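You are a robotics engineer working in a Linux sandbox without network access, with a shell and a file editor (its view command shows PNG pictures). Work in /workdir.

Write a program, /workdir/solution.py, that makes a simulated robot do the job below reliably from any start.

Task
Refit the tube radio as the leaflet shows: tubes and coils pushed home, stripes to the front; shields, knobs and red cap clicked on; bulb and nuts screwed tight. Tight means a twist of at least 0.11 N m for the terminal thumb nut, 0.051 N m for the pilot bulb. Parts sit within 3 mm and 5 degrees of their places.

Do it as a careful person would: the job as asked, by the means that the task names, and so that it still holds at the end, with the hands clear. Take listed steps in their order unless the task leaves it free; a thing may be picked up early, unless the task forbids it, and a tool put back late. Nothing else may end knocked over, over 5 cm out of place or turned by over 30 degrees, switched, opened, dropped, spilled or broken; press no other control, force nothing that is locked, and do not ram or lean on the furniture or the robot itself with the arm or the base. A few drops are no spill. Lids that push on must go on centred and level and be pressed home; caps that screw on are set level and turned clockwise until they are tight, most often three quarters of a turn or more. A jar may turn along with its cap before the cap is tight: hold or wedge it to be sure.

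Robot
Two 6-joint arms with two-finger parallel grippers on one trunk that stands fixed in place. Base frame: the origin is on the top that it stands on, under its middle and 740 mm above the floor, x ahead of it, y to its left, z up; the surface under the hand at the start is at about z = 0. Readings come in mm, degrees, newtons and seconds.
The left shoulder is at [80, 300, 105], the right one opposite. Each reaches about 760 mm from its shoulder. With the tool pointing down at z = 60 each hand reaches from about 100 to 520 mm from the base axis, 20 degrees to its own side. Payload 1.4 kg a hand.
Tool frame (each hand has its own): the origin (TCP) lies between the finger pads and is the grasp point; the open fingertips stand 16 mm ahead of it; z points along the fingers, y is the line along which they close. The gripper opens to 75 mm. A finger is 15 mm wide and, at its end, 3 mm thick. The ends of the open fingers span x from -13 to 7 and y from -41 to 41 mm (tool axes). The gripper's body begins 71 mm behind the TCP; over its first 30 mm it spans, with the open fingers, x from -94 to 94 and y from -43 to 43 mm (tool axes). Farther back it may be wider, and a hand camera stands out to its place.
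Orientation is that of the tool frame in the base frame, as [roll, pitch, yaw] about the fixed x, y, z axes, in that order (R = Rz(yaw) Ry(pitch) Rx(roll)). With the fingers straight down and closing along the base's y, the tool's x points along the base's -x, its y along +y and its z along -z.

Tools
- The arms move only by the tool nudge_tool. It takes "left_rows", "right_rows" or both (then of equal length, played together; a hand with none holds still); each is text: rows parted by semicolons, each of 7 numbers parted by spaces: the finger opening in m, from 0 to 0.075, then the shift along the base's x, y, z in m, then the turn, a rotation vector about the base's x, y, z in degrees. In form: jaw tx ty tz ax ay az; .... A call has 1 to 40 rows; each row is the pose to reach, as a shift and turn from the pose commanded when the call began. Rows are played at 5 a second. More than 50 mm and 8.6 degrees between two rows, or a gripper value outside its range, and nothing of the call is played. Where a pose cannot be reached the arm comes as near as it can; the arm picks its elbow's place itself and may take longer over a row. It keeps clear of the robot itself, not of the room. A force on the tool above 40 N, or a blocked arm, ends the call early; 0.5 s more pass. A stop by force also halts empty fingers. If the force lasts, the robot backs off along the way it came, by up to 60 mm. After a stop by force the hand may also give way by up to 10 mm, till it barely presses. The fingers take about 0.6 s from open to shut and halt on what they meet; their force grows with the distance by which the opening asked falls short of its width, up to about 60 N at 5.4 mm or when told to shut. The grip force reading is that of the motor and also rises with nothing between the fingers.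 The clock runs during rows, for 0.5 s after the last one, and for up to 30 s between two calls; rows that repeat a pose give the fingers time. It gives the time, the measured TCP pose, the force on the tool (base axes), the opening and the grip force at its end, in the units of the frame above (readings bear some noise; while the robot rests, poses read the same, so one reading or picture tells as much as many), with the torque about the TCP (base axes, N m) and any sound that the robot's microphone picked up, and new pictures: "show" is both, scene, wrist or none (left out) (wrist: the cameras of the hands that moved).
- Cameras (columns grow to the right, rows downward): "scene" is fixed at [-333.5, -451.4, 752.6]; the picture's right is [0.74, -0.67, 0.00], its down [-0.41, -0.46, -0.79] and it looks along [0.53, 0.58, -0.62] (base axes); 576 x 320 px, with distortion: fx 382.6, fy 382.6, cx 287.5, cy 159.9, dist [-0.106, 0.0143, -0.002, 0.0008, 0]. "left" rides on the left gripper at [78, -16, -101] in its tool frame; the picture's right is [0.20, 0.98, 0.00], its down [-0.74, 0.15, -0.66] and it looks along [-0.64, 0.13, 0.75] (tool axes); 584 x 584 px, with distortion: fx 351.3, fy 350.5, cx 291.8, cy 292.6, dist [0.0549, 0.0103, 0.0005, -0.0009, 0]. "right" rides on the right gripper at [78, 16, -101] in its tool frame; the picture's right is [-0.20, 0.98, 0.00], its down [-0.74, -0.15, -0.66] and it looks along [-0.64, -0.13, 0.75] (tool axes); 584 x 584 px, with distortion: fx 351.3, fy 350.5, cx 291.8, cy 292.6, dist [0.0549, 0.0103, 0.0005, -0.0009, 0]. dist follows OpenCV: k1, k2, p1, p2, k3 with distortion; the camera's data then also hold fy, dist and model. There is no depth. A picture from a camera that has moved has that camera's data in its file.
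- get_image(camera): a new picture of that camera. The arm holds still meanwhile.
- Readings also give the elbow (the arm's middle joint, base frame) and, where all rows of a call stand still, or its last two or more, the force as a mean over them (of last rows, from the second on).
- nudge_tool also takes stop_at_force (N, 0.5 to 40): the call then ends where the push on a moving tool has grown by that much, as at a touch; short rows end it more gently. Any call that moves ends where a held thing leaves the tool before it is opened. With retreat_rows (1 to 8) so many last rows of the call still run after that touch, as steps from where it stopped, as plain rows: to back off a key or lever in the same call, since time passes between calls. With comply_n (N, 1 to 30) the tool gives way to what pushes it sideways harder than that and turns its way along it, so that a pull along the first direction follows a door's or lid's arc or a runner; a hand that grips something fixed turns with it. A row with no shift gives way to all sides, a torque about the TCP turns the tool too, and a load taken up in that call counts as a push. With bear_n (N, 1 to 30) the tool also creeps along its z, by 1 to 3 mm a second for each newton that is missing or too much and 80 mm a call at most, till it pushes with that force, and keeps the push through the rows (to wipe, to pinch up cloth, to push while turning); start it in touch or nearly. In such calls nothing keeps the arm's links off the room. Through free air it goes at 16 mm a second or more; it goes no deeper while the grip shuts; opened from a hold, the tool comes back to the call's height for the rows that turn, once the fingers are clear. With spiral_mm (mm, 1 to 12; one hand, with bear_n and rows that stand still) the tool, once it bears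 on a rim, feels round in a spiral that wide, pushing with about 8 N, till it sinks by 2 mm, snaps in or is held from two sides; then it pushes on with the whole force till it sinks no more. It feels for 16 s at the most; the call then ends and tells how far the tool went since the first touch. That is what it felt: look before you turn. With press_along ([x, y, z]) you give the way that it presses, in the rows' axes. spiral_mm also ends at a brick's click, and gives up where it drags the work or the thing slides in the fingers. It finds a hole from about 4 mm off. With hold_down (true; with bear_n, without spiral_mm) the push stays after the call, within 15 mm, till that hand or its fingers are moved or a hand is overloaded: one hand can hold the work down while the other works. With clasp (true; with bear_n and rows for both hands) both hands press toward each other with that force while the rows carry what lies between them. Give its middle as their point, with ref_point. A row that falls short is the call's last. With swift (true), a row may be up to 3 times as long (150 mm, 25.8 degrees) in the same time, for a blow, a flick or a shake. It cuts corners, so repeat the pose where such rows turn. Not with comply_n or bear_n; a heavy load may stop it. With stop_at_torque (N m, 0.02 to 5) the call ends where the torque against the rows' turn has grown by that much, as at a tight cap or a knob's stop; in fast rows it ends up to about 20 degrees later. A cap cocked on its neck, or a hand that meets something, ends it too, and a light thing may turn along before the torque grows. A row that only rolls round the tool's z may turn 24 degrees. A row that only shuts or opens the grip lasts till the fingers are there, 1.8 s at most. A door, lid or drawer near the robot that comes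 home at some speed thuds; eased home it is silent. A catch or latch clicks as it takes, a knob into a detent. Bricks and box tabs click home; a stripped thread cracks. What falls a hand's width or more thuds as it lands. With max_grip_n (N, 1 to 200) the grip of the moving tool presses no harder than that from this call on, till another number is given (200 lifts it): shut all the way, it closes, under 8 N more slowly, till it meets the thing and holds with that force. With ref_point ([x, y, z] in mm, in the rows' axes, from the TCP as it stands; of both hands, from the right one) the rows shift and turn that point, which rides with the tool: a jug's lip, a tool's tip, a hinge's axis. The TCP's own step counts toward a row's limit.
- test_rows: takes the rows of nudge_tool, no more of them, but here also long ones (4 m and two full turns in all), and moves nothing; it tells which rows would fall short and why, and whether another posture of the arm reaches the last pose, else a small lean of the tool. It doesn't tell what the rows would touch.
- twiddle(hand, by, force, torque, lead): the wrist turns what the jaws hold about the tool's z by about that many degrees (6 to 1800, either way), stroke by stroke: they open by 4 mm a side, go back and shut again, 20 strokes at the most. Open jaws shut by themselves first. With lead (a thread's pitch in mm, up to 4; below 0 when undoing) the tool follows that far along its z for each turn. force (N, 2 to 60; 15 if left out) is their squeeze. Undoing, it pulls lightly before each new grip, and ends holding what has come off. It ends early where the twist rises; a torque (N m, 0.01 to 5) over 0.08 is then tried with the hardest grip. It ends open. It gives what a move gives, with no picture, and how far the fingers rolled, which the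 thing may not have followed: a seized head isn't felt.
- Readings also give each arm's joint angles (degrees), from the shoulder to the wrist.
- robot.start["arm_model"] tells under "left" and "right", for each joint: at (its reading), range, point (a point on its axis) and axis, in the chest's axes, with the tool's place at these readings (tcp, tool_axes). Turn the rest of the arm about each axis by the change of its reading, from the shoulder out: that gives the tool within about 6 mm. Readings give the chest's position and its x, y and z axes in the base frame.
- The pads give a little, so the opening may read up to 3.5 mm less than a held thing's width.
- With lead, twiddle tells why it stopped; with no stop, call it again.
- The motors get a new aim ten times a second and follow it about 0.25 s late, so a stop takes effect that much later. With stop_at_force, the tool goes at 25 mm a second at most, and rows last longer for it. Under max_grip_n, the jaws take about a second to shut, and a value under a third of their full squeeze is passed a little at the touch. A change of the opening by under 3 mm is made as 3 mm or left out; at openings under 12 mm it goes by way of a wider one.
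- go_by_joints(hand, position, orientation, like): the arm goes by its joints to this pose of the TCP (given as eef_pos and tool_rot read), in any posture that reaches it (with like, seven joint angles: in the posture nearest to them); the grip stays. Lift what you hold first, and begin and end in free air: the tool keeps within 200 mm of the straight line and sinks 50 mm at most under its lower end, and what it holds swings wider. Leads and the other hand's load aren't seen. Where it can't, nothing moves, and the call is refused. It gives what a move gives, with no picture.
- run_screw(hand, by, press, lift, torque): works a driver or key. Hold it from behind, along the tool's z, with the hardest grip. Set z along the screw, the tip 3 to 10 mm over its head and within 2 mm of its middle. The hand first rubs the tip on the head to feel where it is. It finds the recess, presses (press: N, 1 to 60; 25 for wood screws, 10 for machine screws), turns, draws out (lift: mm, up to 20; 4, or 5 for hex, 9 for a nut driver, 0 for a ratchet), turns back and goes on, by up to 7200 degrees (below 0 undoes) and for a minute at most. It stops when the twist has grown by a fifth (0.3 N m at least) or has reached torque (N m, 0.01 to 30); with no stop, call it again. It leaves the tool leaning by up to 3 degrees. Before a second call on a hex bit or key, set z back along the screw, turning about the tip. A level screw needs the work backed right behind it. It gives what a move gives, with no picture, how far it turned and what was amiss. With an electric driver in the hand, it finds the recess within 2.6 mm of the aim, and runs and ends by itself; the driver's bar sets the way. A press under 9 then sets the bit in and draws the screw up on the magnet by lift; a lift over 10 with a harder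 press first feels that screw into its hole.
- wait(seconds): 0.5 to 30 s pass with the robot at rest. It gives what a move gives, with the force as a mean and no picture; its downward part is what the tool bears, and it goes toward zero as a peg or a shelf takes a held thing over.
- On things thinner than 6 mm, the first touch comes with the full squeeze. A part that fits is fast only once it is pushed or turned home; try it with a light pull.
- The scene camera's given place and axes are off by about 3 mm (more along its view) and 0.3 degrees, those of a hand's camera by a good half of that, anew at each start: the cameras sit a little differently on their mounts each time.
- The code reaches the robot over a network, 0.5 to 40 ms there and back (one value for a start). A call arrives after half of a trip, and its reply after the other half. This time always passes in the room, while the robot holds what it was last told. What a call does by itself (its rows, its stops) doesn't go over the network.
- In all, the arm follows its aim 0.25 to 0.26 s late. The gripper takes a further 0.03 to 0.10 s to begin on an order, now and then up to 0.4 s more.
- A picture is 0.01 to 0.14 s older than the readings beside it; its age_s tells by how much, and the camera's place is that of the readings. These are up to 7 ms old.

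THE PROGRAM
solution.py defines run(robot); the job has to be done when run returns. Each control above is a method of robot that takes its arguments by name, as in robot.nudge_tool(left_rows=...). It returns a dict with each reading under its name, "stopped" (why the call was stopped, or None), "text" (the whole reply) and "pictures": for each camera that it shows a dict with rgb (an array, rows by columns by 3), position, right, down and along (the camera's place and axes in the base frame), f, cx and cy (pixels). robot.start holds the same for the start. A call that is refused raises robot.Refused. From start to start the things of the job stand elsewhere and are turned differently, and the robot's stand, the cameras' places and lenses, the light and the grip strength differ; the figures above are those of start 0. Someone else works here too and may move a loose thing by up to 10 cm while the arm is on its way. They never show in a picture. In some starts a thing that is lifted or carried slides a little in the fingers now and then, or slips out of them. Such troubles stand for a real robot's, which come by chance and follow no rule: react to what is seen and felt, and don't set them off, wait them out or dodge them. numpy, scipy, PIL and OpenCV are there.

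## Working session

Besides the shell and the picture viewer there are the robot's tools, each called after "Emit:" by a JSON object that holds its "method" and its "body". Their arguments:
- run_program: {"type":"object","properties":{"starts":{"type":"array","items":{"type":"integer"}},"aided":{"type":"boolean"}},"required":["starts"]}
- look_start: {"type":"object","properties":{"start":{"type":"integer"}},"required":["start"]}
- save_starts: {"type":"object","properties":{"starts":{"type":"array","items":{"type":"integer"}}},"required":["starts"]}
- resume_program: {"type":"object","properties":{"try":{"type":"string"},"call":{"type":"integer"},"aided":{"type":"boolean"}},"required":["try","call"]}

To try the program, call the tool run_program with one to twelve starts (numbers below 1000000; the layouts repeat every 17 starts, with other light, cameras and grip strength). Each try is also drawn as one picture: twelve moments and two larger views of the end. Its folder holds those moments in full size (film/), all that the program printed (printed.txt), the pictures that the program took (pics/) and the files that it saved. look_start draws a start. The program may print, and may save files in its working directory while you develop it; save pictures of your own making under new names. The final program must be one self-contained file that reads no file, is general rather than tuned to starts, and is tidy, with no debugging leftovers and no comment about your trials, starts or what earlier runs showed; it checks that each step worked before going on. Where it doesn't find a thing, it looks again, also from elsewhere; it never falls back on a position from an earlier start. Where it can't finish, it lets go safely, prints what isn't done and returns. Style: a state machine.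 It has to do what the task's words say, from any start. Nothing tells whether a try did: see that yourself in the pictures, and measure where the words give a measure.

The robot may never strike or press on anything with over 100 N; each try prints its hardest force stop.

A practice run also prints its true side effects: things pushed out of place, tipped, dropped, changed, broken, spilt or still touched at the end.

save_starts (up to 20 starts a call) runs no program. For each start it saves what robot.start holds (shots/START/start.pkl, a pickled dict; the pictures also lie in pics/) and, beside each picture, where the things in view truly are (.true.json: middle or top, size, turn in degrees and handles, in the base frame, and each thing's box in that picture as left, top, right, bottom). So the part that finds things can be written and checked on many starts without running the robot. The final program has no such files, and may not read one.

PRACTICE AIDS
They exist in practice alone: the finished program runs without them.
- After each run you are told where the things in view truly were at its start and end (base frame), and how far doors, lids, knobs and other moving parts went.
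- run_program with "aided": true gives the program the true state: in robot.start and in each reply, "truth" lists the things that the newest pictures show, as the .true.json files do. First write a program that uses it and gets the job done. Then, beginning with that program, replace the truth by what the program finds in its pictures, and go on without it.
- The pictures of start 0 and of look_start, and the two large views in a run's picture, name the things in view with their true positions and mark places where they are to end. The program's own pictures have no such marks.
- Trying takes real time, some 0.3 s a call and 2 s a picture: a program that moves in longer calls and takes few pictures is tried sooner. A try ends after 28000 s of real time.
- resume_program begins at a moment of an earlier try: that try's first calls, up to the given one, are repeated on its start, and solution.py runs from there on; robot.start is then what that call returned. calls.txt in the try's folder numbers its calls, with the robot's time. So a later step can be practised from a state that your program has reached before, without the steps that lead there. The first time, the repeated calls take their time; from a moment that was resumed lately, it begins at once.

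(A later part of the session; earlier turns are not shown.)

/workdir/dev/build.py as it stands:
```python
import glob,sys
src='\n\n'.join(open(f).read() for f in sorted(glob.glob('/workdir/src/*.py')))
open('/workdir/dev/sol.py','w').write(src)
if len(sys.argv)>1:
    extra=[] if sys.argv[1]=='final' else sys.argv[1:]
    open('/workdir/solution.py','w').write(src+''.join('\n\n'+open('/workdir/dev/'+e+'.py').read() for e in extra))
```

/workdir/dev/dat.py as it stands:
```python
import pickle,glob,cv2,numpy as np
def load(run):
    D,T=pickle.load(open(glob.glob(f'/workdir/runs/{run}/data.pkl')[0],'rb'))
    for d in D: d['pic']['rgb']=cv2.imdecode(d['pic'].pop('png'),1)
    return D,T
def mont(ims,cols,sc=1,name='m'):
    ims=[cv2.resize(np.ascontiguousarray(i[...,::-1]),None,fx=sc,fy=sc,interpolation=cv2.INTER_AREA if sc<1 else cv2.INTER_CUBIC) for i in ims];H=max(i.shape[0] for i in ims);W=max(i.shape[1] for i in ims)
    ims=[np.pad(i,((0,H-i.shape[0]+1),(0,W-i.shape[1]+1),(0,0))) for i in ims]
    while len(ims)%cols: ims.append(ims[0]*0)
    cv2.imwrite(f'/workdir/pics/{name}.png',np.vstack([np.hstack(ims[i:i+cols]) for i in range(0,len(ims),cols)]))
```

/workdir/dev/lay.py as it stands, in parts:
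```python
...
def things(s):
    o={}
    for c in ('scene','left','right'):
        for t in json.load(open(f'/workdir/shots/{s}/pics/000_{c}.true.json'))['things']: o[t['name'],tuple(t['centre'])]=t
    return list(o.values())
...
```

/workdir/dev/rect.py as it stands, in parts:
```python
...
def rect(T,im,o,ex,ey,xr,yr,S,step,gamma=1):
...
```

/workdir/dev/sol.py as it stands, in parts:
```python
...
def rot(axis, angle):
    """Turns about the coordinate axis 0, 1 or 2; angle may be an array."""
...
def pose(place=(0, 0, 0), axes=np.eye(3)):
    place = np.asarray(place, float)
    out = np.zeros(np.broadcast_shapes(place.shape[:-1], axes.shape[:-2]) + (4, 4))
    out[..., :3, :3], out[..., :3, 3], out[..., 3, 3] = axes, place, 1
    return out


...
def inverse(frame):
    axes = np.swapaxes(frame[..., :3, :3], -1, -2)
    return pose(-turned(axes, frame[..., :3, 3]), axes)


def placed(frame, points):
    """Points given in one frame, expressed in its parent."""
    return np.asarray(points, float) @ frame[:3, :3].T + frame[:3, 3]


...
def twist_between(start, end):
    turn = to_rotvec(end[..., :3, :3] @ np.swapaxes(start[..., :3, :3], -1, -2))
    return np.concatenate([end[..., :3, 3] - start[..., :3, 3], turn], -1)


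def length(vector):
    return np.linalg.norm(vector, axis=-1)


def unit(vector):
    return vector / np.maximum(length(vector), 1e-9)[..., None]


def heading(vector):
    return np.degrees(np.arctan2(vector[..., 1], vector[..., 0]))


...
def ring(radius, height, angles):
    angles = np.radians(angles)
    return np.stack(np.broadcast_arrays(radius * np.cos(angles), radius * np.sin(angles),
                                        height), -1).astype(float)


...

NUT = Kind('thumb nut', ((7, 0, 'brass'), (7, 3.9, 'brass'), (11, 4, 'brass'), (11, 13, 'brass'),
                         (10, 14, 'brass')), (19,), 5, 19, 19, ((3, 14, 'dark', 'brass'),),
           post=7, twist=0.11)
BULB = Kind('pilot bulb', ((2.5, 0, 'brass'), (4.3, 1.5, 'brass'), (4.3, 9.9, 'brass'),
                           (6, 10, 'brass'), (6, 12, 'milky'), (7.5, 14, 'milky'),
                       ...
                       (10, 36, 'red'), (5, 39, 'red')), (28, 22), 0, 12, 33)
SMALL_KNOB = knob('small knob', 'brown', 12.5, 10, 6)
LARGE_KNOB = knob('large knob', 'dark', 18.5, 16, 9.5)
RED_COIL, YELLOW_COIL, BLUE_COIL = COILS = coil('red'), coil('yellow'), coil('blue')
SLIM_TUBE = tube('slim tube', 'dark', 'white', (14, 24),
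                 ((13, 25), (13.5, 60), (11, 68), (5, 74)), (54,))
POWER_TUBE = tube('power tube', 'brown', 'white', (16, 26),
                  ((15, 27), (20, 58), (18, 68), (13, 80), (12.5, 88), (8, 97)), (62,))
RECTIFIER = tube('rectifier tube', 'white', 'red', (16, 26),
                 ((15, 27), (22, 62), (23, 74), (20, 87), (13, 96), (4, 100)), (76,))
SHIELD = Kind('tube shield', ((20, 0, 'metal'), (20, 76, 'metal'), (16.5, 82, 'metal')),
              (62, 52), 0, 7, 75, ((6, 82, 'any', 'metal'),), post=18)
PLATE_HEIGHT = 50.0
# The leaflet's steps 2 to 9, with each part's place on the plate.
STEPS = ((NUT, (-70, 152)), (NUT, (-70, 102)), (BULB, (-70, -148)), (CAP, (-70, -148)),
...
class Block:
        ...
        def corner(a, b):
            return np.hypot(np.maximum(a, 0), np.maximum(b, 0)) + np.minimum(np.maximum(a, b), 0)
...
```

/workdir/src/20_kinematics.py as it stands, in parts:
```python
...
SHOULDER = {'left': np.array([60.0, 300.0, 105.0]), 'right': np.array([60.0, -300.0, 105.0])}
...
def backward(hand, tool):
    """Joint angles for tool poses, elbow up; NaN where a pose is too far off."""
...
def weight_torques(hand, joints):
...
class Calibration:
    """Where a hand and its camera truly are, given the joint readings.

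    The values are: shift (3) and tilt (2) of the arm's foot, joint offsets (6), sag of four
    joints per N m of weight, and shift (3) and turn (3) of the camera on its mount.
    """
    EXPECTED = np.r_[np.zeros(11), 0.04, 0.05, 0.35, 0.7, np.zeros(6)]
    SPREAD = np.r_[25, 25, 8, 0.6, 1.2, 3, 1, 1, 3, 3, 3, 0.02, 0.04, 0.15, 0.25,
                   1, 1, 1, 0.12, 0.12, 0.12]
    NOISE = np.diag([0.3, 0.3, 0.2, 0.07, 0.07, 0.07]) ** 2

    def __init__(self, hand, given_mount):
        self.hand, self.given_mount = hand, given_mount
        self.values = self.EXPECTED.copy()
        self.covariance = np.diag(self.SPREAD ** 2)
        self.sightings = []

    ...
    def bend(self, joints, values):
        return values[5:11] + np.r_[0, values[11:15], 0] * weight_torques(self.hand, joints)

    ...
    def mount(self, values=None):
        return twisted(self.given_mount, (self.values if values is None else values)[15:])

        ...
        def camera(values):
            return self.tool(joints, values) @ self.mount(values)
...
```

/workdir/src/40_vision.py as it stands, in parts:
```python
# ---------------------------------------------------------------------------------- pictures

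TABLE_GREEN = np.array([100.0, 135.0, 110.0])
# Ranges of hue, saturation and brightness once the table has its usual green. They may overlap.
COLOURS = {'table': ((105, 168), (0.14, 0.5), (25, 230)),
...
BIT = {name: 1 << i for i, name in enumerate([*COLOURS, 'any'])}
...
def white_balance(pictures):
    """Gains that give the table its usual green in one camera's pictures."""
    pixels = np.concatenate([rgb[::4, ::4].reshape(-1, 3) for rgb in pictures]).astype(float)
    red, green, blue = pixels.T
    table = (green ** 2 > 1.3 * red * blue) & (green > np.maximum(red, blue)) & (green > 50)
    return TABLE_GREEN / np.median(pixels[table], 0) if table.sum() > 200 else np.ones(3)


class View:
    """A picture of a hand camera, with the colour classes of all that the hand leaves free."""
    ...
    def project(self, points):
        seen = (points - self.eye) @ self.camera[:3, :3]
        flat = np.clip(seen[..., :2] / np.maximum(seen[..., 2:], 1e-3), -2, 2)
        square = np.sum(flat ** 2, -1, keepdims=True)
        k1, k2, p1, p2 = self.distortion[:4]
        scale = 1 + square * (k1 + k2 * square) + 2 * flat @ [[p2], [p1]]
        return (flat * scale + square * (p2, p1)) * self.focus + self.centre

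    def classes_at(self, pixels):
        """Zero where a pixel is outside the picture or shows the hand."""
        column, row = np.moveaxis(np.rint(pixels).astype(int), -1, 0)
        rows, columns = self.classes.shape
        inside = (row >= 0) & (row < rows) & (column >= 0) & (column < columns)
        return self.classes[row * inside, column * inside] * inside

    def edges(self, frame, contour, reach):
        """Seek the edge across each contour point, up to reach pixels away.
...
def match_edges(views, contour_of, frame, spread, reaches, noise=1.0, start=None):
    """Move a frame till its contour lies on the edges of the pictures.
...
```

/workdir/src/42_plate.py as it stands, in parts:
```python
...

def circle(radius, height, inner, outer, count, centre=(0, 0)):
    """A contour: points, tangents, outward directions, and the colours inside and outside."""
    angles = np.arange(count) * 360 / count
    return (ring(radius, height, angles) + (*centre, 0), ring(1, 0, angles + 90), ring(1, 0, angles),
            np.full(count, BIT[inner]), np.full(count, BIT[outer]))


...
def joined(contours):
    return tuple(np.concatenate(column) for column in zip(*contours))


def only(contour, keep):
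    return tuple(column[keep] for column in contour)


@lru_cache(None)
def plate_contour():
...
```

```bash
cd /workdir/src; python3 - <<'E'
s=open('20_kinematics.py').read()
s=s.replace('''sag of four
    joints per N m of weight, and shift (3) and turn (3) of the camera on its mount.''','''sag per
    N m of weight (4) and play (4) of the middle joints, and the camera's twist on its mount (6).''')
s=s.replace("0.04, 0.05, 0.35, 0.7, np.zeros(6)]","0.03, 0.05, 0.35, 0.7, np.full(4, 0.06), np.zeros(6)]")
s=s.replace("""0.02, 0.04, 0.15, 0.25,
                   1, 1, 1,""","""0.02, 0.04, 0.15, 0.25,
                   np.full(4, 0.08), 1.2, 1.2, 1.2,""")
s=s.replace("""        return values[5:11] + np.r_[0, values[11:15], 0] * weight_torques(self.hand, joints)""","""        load = weight_torques(self.hand, joints)
        return (values[5:11] + np.r_[0, values[11:15], 0] * load
                + np.r_[0, values[15:19], 0] * np.tanh(load / 0.05))""").replace("values)[15:])","values)[19:])")
open('20_kinematics.py','w').write(s)
s=open('42_plate.py').read()
a=s.index('def circle');b=s.index('@lru_cache')
open('25_contours.py','w').write('''# ---------------------------------------------------------------------------------- contours
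# A contour is a tuple of arrays: points, tangents, outward directions, and the colour classes
# on their inner and outer side.

'''+open('40_vision.py').read().split('\n\n')[1]+'\n\n\n'+s[a:b].replace('''    """A contour: points, tangents, outward directions, and the colours inside and outside."""\n''','').rstrip()+'\n')
open('42_plate.py','w').write(s[:a]+s[b:])
v=open('40_vision.py').read().split('\n\n');del v[1];open('40_vision.py','w').write('\n\n'.join(v).replace('pictures\n\n\ndef','pictures\n\ndef'))
E
cat > 30_things.py <<'E'
# ------------------------------------------------------------------------------------- parts
# A part's frame has z along its axis, the origin in the foot of its body and the stripe at -x.
# The chassis' frame has its origin in the middle of the top plate and its front at -x.

@dataclass(eq=False)
class Kind:
    name: str
    outline: tuple       # (radius, height, colour up to the next corner), from the foot up
    grips: tuple         # (height on the part, how far that point is ahead of the TCP)
    seat: float          # height of its foot over the plate when it is home
    entry: float         # ... when it first meets its socket
    clear: float         # ... when it passes over all that it encloses
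    stripe: tuple = ()   # (colour, width, from height, to height)
    pins: float = 0.0
    post: float = 0.0    # radius of what stands on the plate to take it
    twist: float = 0.0   # N m that count as tight

    def __post_init__(self):
        self.corners = np.array([corner[:2] for corner in self.outline], float)
        self.colours = np.array([BIT[corner[2]] for corner in self.outline[:-1]])
        self.sides = np.diff(self.corners, axis=0)
        self.normals = unit(self.sides)[:, ::-1] * (1, -1)
        self.radius, self.height = self.corners.max(0)
        section = np.zeros((int(self.height * 10) + 40, int(self.radius * 10) + 40), np.uint8)
        cv2.fillPoly(section, [np.int32(self.corners * 10 + (0, 20))], 1)
        self.section = cv2.erode(section, np.ones((7, 7)))

    def showing(self, points, eye):
        """Which points the part itself does not hide."""
        steps = np.geomspace(1, self.height + self.radius, 22)[:, None, None]
        rays = points + unit(eye - points) * steps
        rows = np.clip(rays[..., 2] * 10 + 20, 0, self.section.shape[0] - 1).astype(int)
        columns = np.minimum(length(rays[..., :2]) * 10, self.section.shape[1] - 1).astype(int)
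        return ~self.section[rows, columns].any(0)

    def stations(self, spacing):
        """Points spread evenly along the outline, with the side that each lies on."""
        ends = np.r_[0, np.cumsum(length(self.sides))]
        at = np.interp(np.arange(spacing / 2, ends[-1], spacing), ends, np.arange(len(ends)))
        side = at.astype(int)
        return self.corners[side] + self.sides[side] * (at % 1)[:, None], side

    def contour(self, eye, spacing=1.5):
        """The silhouette as seen from the eye, and the edges within it."""
        at, side = self.stations(spacing)
        normal = self.normals[side]
        cosine = np.sum(normal * (at - (0, eye[2])), 1) / (normal[:, 0] * length(eye[:2]) + 1e-9)
        at, side, normal, cosine = only((at, side, normal, cosine), np.abs(cosine) < 0.9)
        silhouette = []
        for angle in heading(eye) + np.outer((-1, 1), np.degrees(np.arccos(cosine))):
            silhouette.append((ring(*at.T, angle), ring(*self.sides[side].T, angle),
                               ring(*normal.T, angle), self.colours[side], side * 0 + BIT['any']))
        counts = (2 * np.pi * self.corners[1:-1, 0] / spacing).astype(int)
        below = np.repeat(np.arange(len(counts)), counts)
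        above = below + 1
        angle = np.concatenate([np.arange(count) * 360 / count for count in counts])
        points, tangents = ring(*self.corners[above].T, angle), ring(1, 0, angle + 90)
        lower, upper = ring(*self.normals[below].T, angle), ring(*self.normals[above].T, angle)
        slants = [np.sum(normal * unit(eye - points), 1) for normal in (lower, upper)]
        colours = self.colours[below], self.colours[above]
        rims = (points, tangents, lower + upper, np.where(slants[0] > 0, *colours), below * 0 + BIT['any'])
        silhouette.append(only(rims, slants[0] * slants[1] < 0))
        plain = (colours[0] != colours[1]) | (np.sum(lower * upper, 1) < 0.5)
        inner = only((points, tangents, ring(*self.sides[above].T, angle), *colours),
                     plain & (np.minimum(*slants) > 0.15))
        return [only(edges, self.showing(edges[0], eye)) for edges in (joined(silhouette), inner)]

    def surface(self, eye):
        """Points that show from the eye, their colours and their shares of the picture."""
        at, side = (np.repeat(column, 12, 0) for column in self.stations(self.radius / 5 + self.height / 30))
        angle = np.arange(len(side)) * 31.0
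        points = ring(*at.T, angle)
        shares = np.sum(ring(*self.normals[side].T, angle) * unit(eye - points), 1) * at[:, 0]
        points, colours, shares = only((points, self.colours[side], shares), shares > 0)
        points, colours, shares = only((points, colours, shares), self.showing(points, eye))
        return points, colours, shares / shares.sum()


def coil(colour):
    outline = ((0, 0, colour), (16, 0, colour), (16, 14, 'wound'), (16.4, 15, 'wound'),
               (16.4, 51, colour), (18, 51, colour), (18, 56, colour), (13, 56, colour),
               (13, 52, colour), (0, 52, colour))
    return Kind(colour + ' coil', outline, ((48, 0),), 0, 14, 14, ('white', 4, 1, 11), 14)


def knob(name, colour, skirt, top, inlay):
    outline = ((0, 14, 'dark'), (3.3, 14, 'dark'), (3.3, 0, colour), (skirt, 0, colour),
               (skirt, 3, colour), (skirt - 1, 4, colour), (top, 19.5, colour),
               (inlay, 19.5, 'brass'), (0, 19.5, 'brass'))
    return Kind(name, outline, ((10, 9),), 3, 16, 16, post=5)


def tube(name, colour, stripe, base, glass, grips):
    outline = ((0, 0, colour), (base[0], 0, colour), (*base, 'glass'),
               *((r, z, 'glass') for r, z in glass))
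    return Kind(name, outline, grips, 0, 14, 14, (stripe, 4, 1, base[1] - 4), 14)


NUT = Kind('thumb nut', ((3, 0, 'brass'), (7, 0, 'brass'), (7, 4, 'brass'), (10.7, 4, 'brass'),
                         (10.7, 14, 'brass'), (3, 14, 'brass'), (3, 0, 'brass')),
           ((9, 10),), 6, 19, 19, post=7, twist=0.11)
BULB = Kind('pilot bulb', ((0, 0, 'brass'), (2.5, 0, 'brass'), (4.3, 1.5, 'brass'), (4.3, 10, 'brass'),
                           (6, 10, 'brass'), (6, 12, 'milky'), (7.5, 14, 'milky'),
                           (7.5, 25, 'milky'), (6, 28, 'milky'), (3.5, 30, 'milky'), (0, 30, 'milky')),
            ((20, 9),), 2, 12, 12, post=10.5, twist=0.051)
CAP = Kind('red cap', ((0, 36, 'red'), (11, 30, 'red'), (11, 12, 'metal'), (11, 0, 'metal'), (13.5, 0, 'metal'),
                       (13.5, 12, 'red'), (13, 30, 'red'), (10, 36, 'red'), (5, 39, 'red'), (0, 39, 'red')),
           ((22, 6),), 0, 12, 33)
SMALL_KNOB = knob('small knob', 'brown', 12.5, 10, 6)
LARGE_KNOB = knob('large knob', 'dark', 18.5, 16, 9.5)
RED_COIL, YELLOW_COIL, BLUE_COIL = COILS = coil('red'), coil('yellow'), coil('blue')
SLIM_TUBE = tube('slim tube', 'dark', 'white', (14, 24),
                 ((13, 25), (13.5, 60), (11, 68), (5, 74), (0, 74)), ((54, 0),))
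POWER_TUBE = tube('power tube', 'brown', 'white', (16, 26),
                  ((15, 27), (20, 58), (18, 68), (13, 80), (12.5, 88), (8, 97), (0, 97)), ((62, 0),))
RECTIFIER = tube('rectifier tube', 'white', 'red', (16, 26),
                 ((15, 27), (22, 62), (23, 74), (20, 87), (13, 96), (4, 100), (0, 100)), ((76, 0),))
SHIELD = Kind('tube shield', ((6, 80, 'metal'), (18.5, 76, 'metal'), (18.5, 0, 'metal'), (20, 0, 'metal'), (20, 76, 'metal'),
                              (16.5, 82, 'metal'), (6, 82, 'metal'), (6, 80, 'metal')),
              ((62, 2),), 0, 7, 75, post=18)

PLATE_HEIGHT = 50.0
# The leaflet's steps 2 to 9, with each part's place on the plate.
STEPS = ((NUT, (-70, 152)), (NUT, (-70, 102)), (BULB, (-70, -148)), (CAP, (-70, -148)),
         (LARGE_KNOB, (-70, -24)), (SMALL_KNOB, (-70, 42)), (SMALL_KNOB, (-70, -88)),
         (BLUE_COIL, (-4, -140)), (YELLOW_COIL, (-4, 0)), (RED_COIL, (-4, 140)),
         (SLIM_TUBE, (-4, -70)), (SLIM_TUBE, (-4, 70)), (SHIELD, (-4, 70)), (SHIELD, (-4, -70)),
         (RECTIFIER, (64, -25)), (POWER_TUBE, (64, 55)), (POWER_TUBE, (64, 130)))
E
cd ../dev; python3 build.py; cat > t5.py <<'E'
from t1 import *
K={k.name:k for k,_ in STEPS};K['terminal thumb nut']=NUT;K['red bulb cap']=CAP
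def eye(F,v): return placed(inverse(F),v.eye)
def cont(k): return lambda F,v:joined(k.contour(eye(F,v)))
def tframes(t):
    k=K[t['name']];c=np.array(t['centre'])
    if t['tilt']<45: return [pose((c[0],c[1],t['foot_top_z'][0]+k.pins),rot(2,t['yaw']+90))]
    return [pose((c[0],c[1],k.radius if not k.pins else 17),rot(2,t['yaw']+a)@rot(1,-90))@pose((0,0,-(k.height-k.pins)/2)) for a in ((90,270) if k.pins else (0,180))]
def seeing(V,k,F,far=420):
    P=placed(F,np.concatenate([ring(k.radius,z,np.arange(0,360,60)) for z in (0,k.height)]))
    return sorted([v for v in V if (v.classes_at(v.project(P))>0).all() and length(v.eye-F[:3,3])<far],key=lambda v:length(v.eye-F[:3,3]))
def crop(v,k,F,size=220,draw=True,c=None):
    m=placed(F,(0,0,k.height/2));p=v.project(m);s=size/(np.hypot(k.radius*2,k.height)*1.25*351/((m-v.eye)@v.camera[:3,2]))
    A=np.array([[-s,0,size/2+s*p[0]],[0,-s,size/2+s*p[1]]]);im=cv2.warpAffine((255*(v.rgb/255)**.8).astype(np.uint8),A,(size,size),flags=cv2.INTER_CUBIC)
    if draw:
        for q in v.project(placed(F,(c or cont(k))(F,v)[0]))@A[:,:2].T+A[:,2]: cv2.circle(im,tuple(np.int32(q*16).tolist()),10,(0,255,255),-1,cv2.LINE_AA,4)
    return im
def start1(runs=('006','008')):
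    import rect
    V=[];T={}
    for r in runs:
        L=pickle.load(open(f'/workdir/runs/{r}_start1/log.pkl','rb'))
        if r=='006':
            L=L[:30];G={h:white_balance([e[3]['pictures'][h]['rgb'] for e in L if e[0]==h]) for h in SHOULDER}
        for i,e in enumerate(L):
            h=e[0];m=rect.C[1,h]
            if len(m.values)==21: m.values=np.r_[m.values[:15],0,0,0,0,m.values[15:]];m.values[0]+=2
            v=View(e[3]['pictures'][h],m,backward(h,rect.rd(e[2],h)),e[2][h+'_width'],G[h]);v.tag=(r,i);v.gains=G[h];V.append(v)
    import lay
    T=lay.things(1)+[dict(name='large knob',centre=[422,15,10],yaw=0,tilt=0,foot_top_z=[0]),dict(name='small knob',centre=[282,-182,10],yaw=0,tilt=0,foot_top_z=[0])]
    return V,T
def fitted(V,T,far=420):
    for t in T:
        if t['name'] not in K: continue
        k=K[t['name']];best=None
        for F in tframes(t):
            vs=seeing(V,k,F,far)[:4]
            if not vs: continue
            m=match_edges(vs,cont(k),F,np.diag([1.5,1.5,1,.5,.5,2]),(6,4,2,2))
            if best is None or m.found>best[0].found: best=m,vs,F
        if best: yield k,*best
if __name__=='__main__':
    V,T=start1(('006',));ims=[];seen=set()
    for k,m,vs,F in sorted(fitted(V,T,330),key=lambda x:length(x[2][0].eye-x[3][:3,3])):
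        if k in seen: continue
        seen.add(k);print(k.name,twist_between(F,m.frame),round(m.share,2))
        for v in (vs*2)[:2]: ims.append(crop(v,k,match_edges([v],cont(k),m.frame,np.diag([.5,.5,.5,.1,.1,.1]),(3,2)).frame,300))
    mont(ims,6)
E
python3 t5.py
```

```text
thumb nut [ 1.14  0.55  0.95 -0.01 -0.03 -0.  ] 0.71
small knob [-1.37 -0.21  1.82 -0.53  0.26  0.01] 0.58
red cap [-0.13 -0.18 -0.21 -0.    0.02  0.28] 0.11
pilot bulb [-0.91 -0.92  0.96 -0.08  0.03  0.46] 0.77
yellow coil [ 0.63 -0.61 -1.02  0.05  1.01 -3.88] 0.65
red coil [ 0.4   0.18 -0.25  0.14 -0.54 -0.  ] 0.71
blue coil [ 0.71  0.7  -1.28 -0.09 -0.1   0.  ] 0.75
tube shield [ 0.43 -0.42 -0.77  0.09  0.12 -0.78] 0.47
power tube [ 1.5  -1.14 -0.93  0.33 -0.9  -0.01] 0.55
slim tube [ 1.33 -0.92  1.1   0.03 -0.3  -0.  ] 0.59
rectifier tube [ 0.53 -1.04  0.76 -0.32 -0.54  0.01] 0.59
```

View /workdir/pics/m.png

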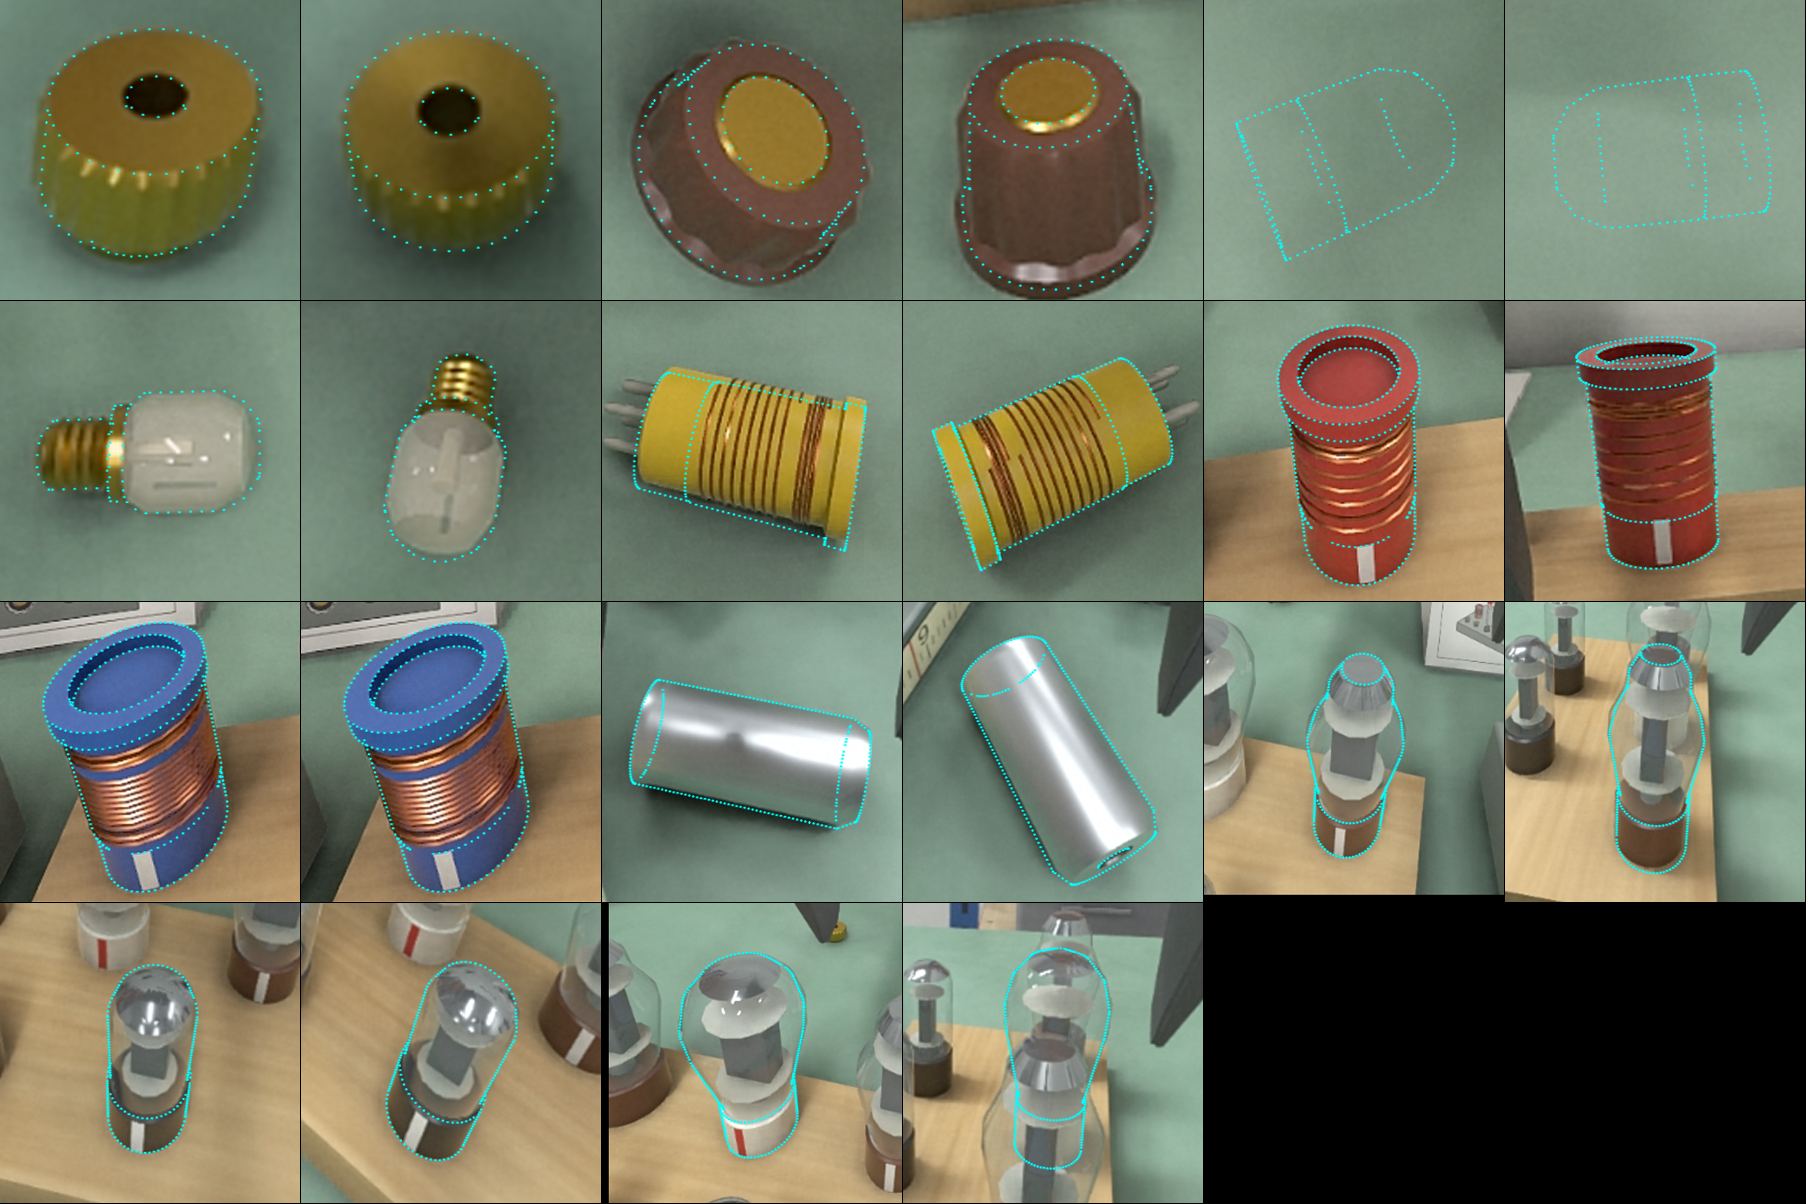

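```bash
cd /workdir; ls; wc -l src/*.py dev/*.py; cat src/00_head.py src/10_geometry.py src/20_kinematics.py
```

```text
dev
pics
runs
shots
solution.py
src
start0
    14 src/00_head.py
    84 src/10_geometry.py
   145 src/20_kinematics.py
    41 src/25_contours.py
   128 src/30_things.py
    86 src/35_room.py
   151 src/40_vision.py
    51 src/42_plate.py
   169 src/60_arm.py
     7 dev/an1.py
     5 dev/an2.py
    78 dev/ba.py
    86 dev/ba2.py
     6 dev/build.py
    38 dev/cal.py
    21 dev/cal2.py
    10 dev/dat.py
    27 dev/ex1.py
    40 dev/ex10.py
    47 dev/ex2.py
    21 dev/ex3.py
    21 dev/ex4.py
    33 dev/ex5.py
    17 dev/ex6.py
    16 dev/ex7.py
    37 dev/ex8.py
    30 dev/ex9.py
    28 dev/exlib.py
    18 dev/fake.py
    51 dev/kin.py
    28 dev/kin0.py
    20 dev/lay.py
    60 dev/mech.py
     7 dev/ml.py
    18 dev/mont.py
    17 dev/off1.py
    27 dev/rect.py
    22 dev/rect2.py
   885 dev/sol.py
    28 dev/t1.py
    12 dev/t2.py
    18 dev/t3.py
    18 dev/t4.py
    48 dev/t5.py
  2714 total
"""Refit the tube radio in the order of its leaflet.

Lengths are in mm, angles in degrees, forces in N; a pose is a 4 x 4 matrix. Each arm is first
calibrated on the print of the chassis. A state machine (class Job) then takes the parts one by
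one: find, plan, pick, carry, fit and check, setting a part down for a new grip where needed.
"""
import itertools
from dataclasses import dataclass, field
from functools import lru_cache

import cv2
import numpy as np
from scipy import ndimage
from scipy.spatial.transform import Rotation
# ---------------------------------------------------------------------------------- geometry

UP = np.array([0.0, 0.0, 1.0])


def rot(axis, angle):
    """Turns about the coordinate axis 0, 1 or 2; angle may be an array."""
    angle = np.radians(angle)
    i, j = (axis + 1) % 3, (axis + 2) % 3
    out = np.zeros(np.shape(angle) + (3, 3))
    out[..., axis, axis] = 1
    out[..., i, i] = out[..., j, j] = np.cos(angle)
    out[..., j, i] = np.sin(angle)
    out[..., i, j] = -out[..., j, i]
    return out


def from_rotvec(vector):
    return Rotation.from_rotvec(np.array(vector, float), degrees=True).as_matrix()


def to_rotvec(matrix):
    return Rotation.from_matrix(matrix).as_rotvec(degrees=True)


def pose(place=(0, 0, 0), axes=np.eye(3)):
    place = np.asarray(place, float)
    out = np.zeros(np.broadcast_shapes(place.shape[:-1], axes.shape[:-2]) + (4, 4))
    out[..., :3, :3], out[..., :3, 3], out[..., 3, 3] = axes, place, 1
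    return out


def turned(axes, vector):
    return np.einsum('...ij,...j->...i', axes, vector)


def inverse(frame):
    axes = np.swapaxes(frame[..., :3, :3], -1, -2)
    return pose(-turned(axes, frame[..., :3, 3]), axes)


def placed(frame, points):
    """Points given in one frame, expressed in its parent."""
    return np.asarray(points, float) @ frame[:3, :3].T + frame[:3, 3]


def shifted(frame, shift):
    return pose(frame[..., :3, 3] + shift, frame[..., :3, :3])


def twisted(frame, twist):
    """The frame shifted by twist[:3] and turned on the spot by twist[3:]."""
    return pose(frame[:3, 3] + twist[:3], from_rotvec(twist[3:]) @ frame[:3, :3])


def twist_between(start, end):
    turn = to_rotvec(end[..., :3, :3] @ np.swapaxes(start[..., :3, :3], -1, -2))
    return np.concatenate([end[..., :3, 3] - start[..., :3, 3], turn], -1)


def length(vector):
    return np.linalg.norm(vector, axis=-1)


def unit(vector):
    return vector / np.maximum(length(vector), 1e-9)[..., None]


def heading(vector):
    return np.degrees(np.arctan2(vector[..., 1], vector[..., 0]))


def wrapped(angle):
    return (angle + 180) % 360 - 180


def angle_between(a, b):
    return np.degrees(np.arccos(np.clip(np.sum(a * b, -1), -1, 1)))


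def ring(radius, height, angles):
    angles = np.radians(angles)
    return np.stack(np.broadcast_arrays(radius * np.cos(angles), radius * np.sin(angles),
                                        height), -1).astype(float)
# -------------------------------------------------------------------------------- kinematics

SHOULDER = {'left': np.array([60.0, 300.0, 105.0]), 'right': np.array([60.0, -300.0, 105.0])}
JOINT_AXES = (2, 1, 1, 1, 0, 2)
LINKS = np.array([[20, 0, 0], [0, 0, 264], [245, 0, 60], [0, 0, -74], [0, 0, 0],
                  [-44, 0, -166.3]])
LINK_MASSES = ((1, 1.47, (0, 0, 132)), (2, 0.98, (125, 0, 54)), (3, 0.47, (55, 0, -55)),
               (4, 0.4, (0, 0, -5)), (5, 0.7, (-15, 0, -75)))
JOINT_LOW = np.array([-145.0, -84, -84, -174, -84, -114])
JOINT_HIGH = np.array([145.0, 114, 81, -4.5, 84, 114])
STIFFNESS = np.radians([80.0, 80, 80, 10, 10, 10])  # N m per degree
FINGERS_DOWN = np.diag([-1.0, 1.0, -1.0])


def chain(hand, joints):
    """The pose of the TCP, and each link's origin and axes, for joint angles (..., 6)."""
    axes, place, origins, frames = np.eye(3), SHOULDER[hand], [], []
    for i, axis in enumerate(JOINT_AXES):
        axes = axes @ rot(axis, joints[..., i])
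        origins.append(np.broadcast_to(place, axes.shape[:-1]))
        frames.append(axes)
        place = place + axes @ LINKS[i]
    return pose(place, axes @ FINGERS_DOWN), origins, frames


def forward(hand, joints):
    return chain(hand, joints)[0]


def backward(hand, tool):
    """Joint angles for tool poses, elbow up; NaN where a pose is too far off."""
    axes = tool[..., :3, :3]
    wrist = tool[..., :3, 3] + axes @ LINKS[5] - SHOULDER[hand]
    swing = heading(wrist)
    rest = rot(2, -swing) @ axes @ FINGERS_DOWN
    lean = np.degrees(np.arcsin(np.clip(-rest[..., 1, 2], -1, 1)))
    pitch = np.arctan2(rest[..., 0, 2], rest[..., 2, 2])
    roll = np.degrees(np.arctan2(rest[..., 1, 0], rest[..., 1, 1]))
    out = length(wrist[..., :2]) + 74 * np.sin(pitch) - 20
    up = wrist[..., 2] + 74 * np.cos(pitch)
    upper, fore, span = LINKS[1, 2], length(LINKS[2]), np.hypot(out, up)
    span = np.where((span > 30) & (span < upper + fore - 3), span, np.nan)
    at_shoulder = np.arccos((upper ** 2 + span ** 2 - fore ** 2) / (2 * upper * span))
    at_elbow = np.arccos((upper ** 2 + fore ** 2 - span ** 2) / (2 * upper * fore))
    shoulder = np.degrees(np.arctan2(out, up) - at_shoulder)
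    elbow = 180 - np.degrees(at_elbow + np.arctan2(LINKS[2, 0], LINKS[2, 2]))
    return np.stack([swing, shoulder, elbow, np.degrees(pitch) - shoulder - elbow, lean, roll], -1)


def joint_room(joints):
    """Degrees left to the nearest joint limit; negative beyond one or out of reach."""
    return np.nan_to_num(np.minimum(joints - JOINT_LOW, JOINT_HIGH - joints).min(-1), nan=-99)


def joint_torques(hand, joints, force, point):
    """Torques (N m) about the joints from a force that acts at a point of the hand."""
    _, origins, frames = chain(hand, joints)
    return np.array([frames[i][:, axis] @ np.cross(point - origins[i], force) / 1000
                     for i, axis in enumerate(JOINT_AXES)])


def weight_torques(hand, joints):
    _, origins, frames = chain(hand, joints)
    out = np.zeros(np.shape(joints))
    for link, mass, centre in LINK_MASSES:
        at = origins[link] + frames[link] @ centre
        for i in range(1, link + 1):
            lever, axis = at - origins[i], frames[i][..., JOINT_AXES[i]]
            out[..., i] += 0.00981 * mass * (axis[..., 1] * lever[..., 0]
                                             - axis[..., 0] * lever[..., 1])
    return out


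class Calibration:
    """Where a hand and its camera truly are, given the joint readings.

    The values are: shift (3) and tilt (2) of the arm's foot, joint offsets (6), sag per
    N m of weight (4) and play (4) of the middle joints, and the camera's twist on its mount (6).
    """
    EXPECTED = np.r_[np.zeros(11), 0.03, 0.05, 0.35, 0.7, np.full(4, 0.06), np.zeros(6)]
    SPREAD = np.r_[25, 25, 8, 0.6, 1.2, 3, 1, 1, 3, 3, 3, 0.02, 0.04, 0.15, 0.25,
                   np.full(4, 0.08), 1.2, 1.2, 1.2, 0.12, 0.12, 0.12]
    NOISE = np.diag([0.3, 0.3, 0.2, 0.07, 0.07, 0.07]) ** 2

    def __init__(self, hand, given_mount):
        self.hand, self.given_mount = hand, given_mount
        self.values = self.EXPECTED.copy()
        self.covariance = np.diag(self.SPREAD ** 2)
        self.sightings = []

    def foot(self, values):
        axes = from_rotvec([values[3], values[4], 0])
        return pose(values[:3] + SHOULDER[self.hand] - axes @ SHOULDER[self.hand], axes)

    def bend(self, joints, values):
        load = weight_torques(self.hand, joints)
        return (values[5:11] + np.r_[0, values[11:15], 0] * load
                + np.r_[0, values[15:19], 0] * np.tanh(load / 0.05))

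    def tool(self, joints, values=None):
        values = self.values if values is None else values
        return self.foot(values) @ forward(self.hand, joints + self.bend(joints, values))

    def links(self, joints):
        """The true poses of the tool and of each link."""
        tool, origins, frames = chain(self.hand, joints + self.bend(joints, self.values))
        foot = self.foot(self.values)
        return foot @ tool, [foot @ pose(*link) for link in zip(origins, frames)]

    def mount(self, values=None):
        return twisted(self.given_mount, (self.values if values is None else values)[19:])

    def joints(self, tool):
        """The readings at which the hand truly has these poses."""
        true = backward(self.hand, inverse(self.foot(self.values)) @ tool)
        return true - self.bend(true - self.values[5:11], self.values)

    def sensitivity(self, joints):
        """The camera's poses at these readings and their change with each value."""
        def camera(values):
            return self.tool(joints, values) @ self.mount(values)
        now = camera(self.values)
        steps = np.eye(len(self.values)) * 1e-3
        return now, np.stack([twist_between(now, camera(self.values + s)) for s in steps], -1) * 1e3

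    def doubt(self, joints):
        """Covariance of the camera's pose at these readings."""
        change = self.sensitivity(joints)[1]
        return change @ self.covariance @ np.swapaxes(change, -1, -2) + self.NOISE

    def learn(self, joints, camera, covariance):
        """Take in one more measured camera pose."""
        whiten = np.linalg.inv(np.linalg.cholesky(covariance + self.NOISE))
        self.sightings.append((joints, camera, whiten))
        joints, cameras, whiten = (np.array(column) for column in zip(*self.sightings))
        for step in range(3):
            now, change = self.sensitivity(joints)
            miss, change = turned(whiten, twist_between(now, cameras)), whiten @ change
            robust = step > 0 or len(joints) > 6
            weight = 1 / (1 + robust * np.sum(miss ** 2, -1) / 30)
            normal = np.einsum('n,nij,nik->jk', weight, change, change) + np.diag(self.SPREAD ** -2)
            pull = (np.einsum('n,nij,ni->j', weight, change, miss)
                    + (self.EXPECTED - self.values) / self.SPREAD ** 2)
            self.covariance = np.linalg.inv(normal)
            self.values = self.values + self.covariance @ pull
```

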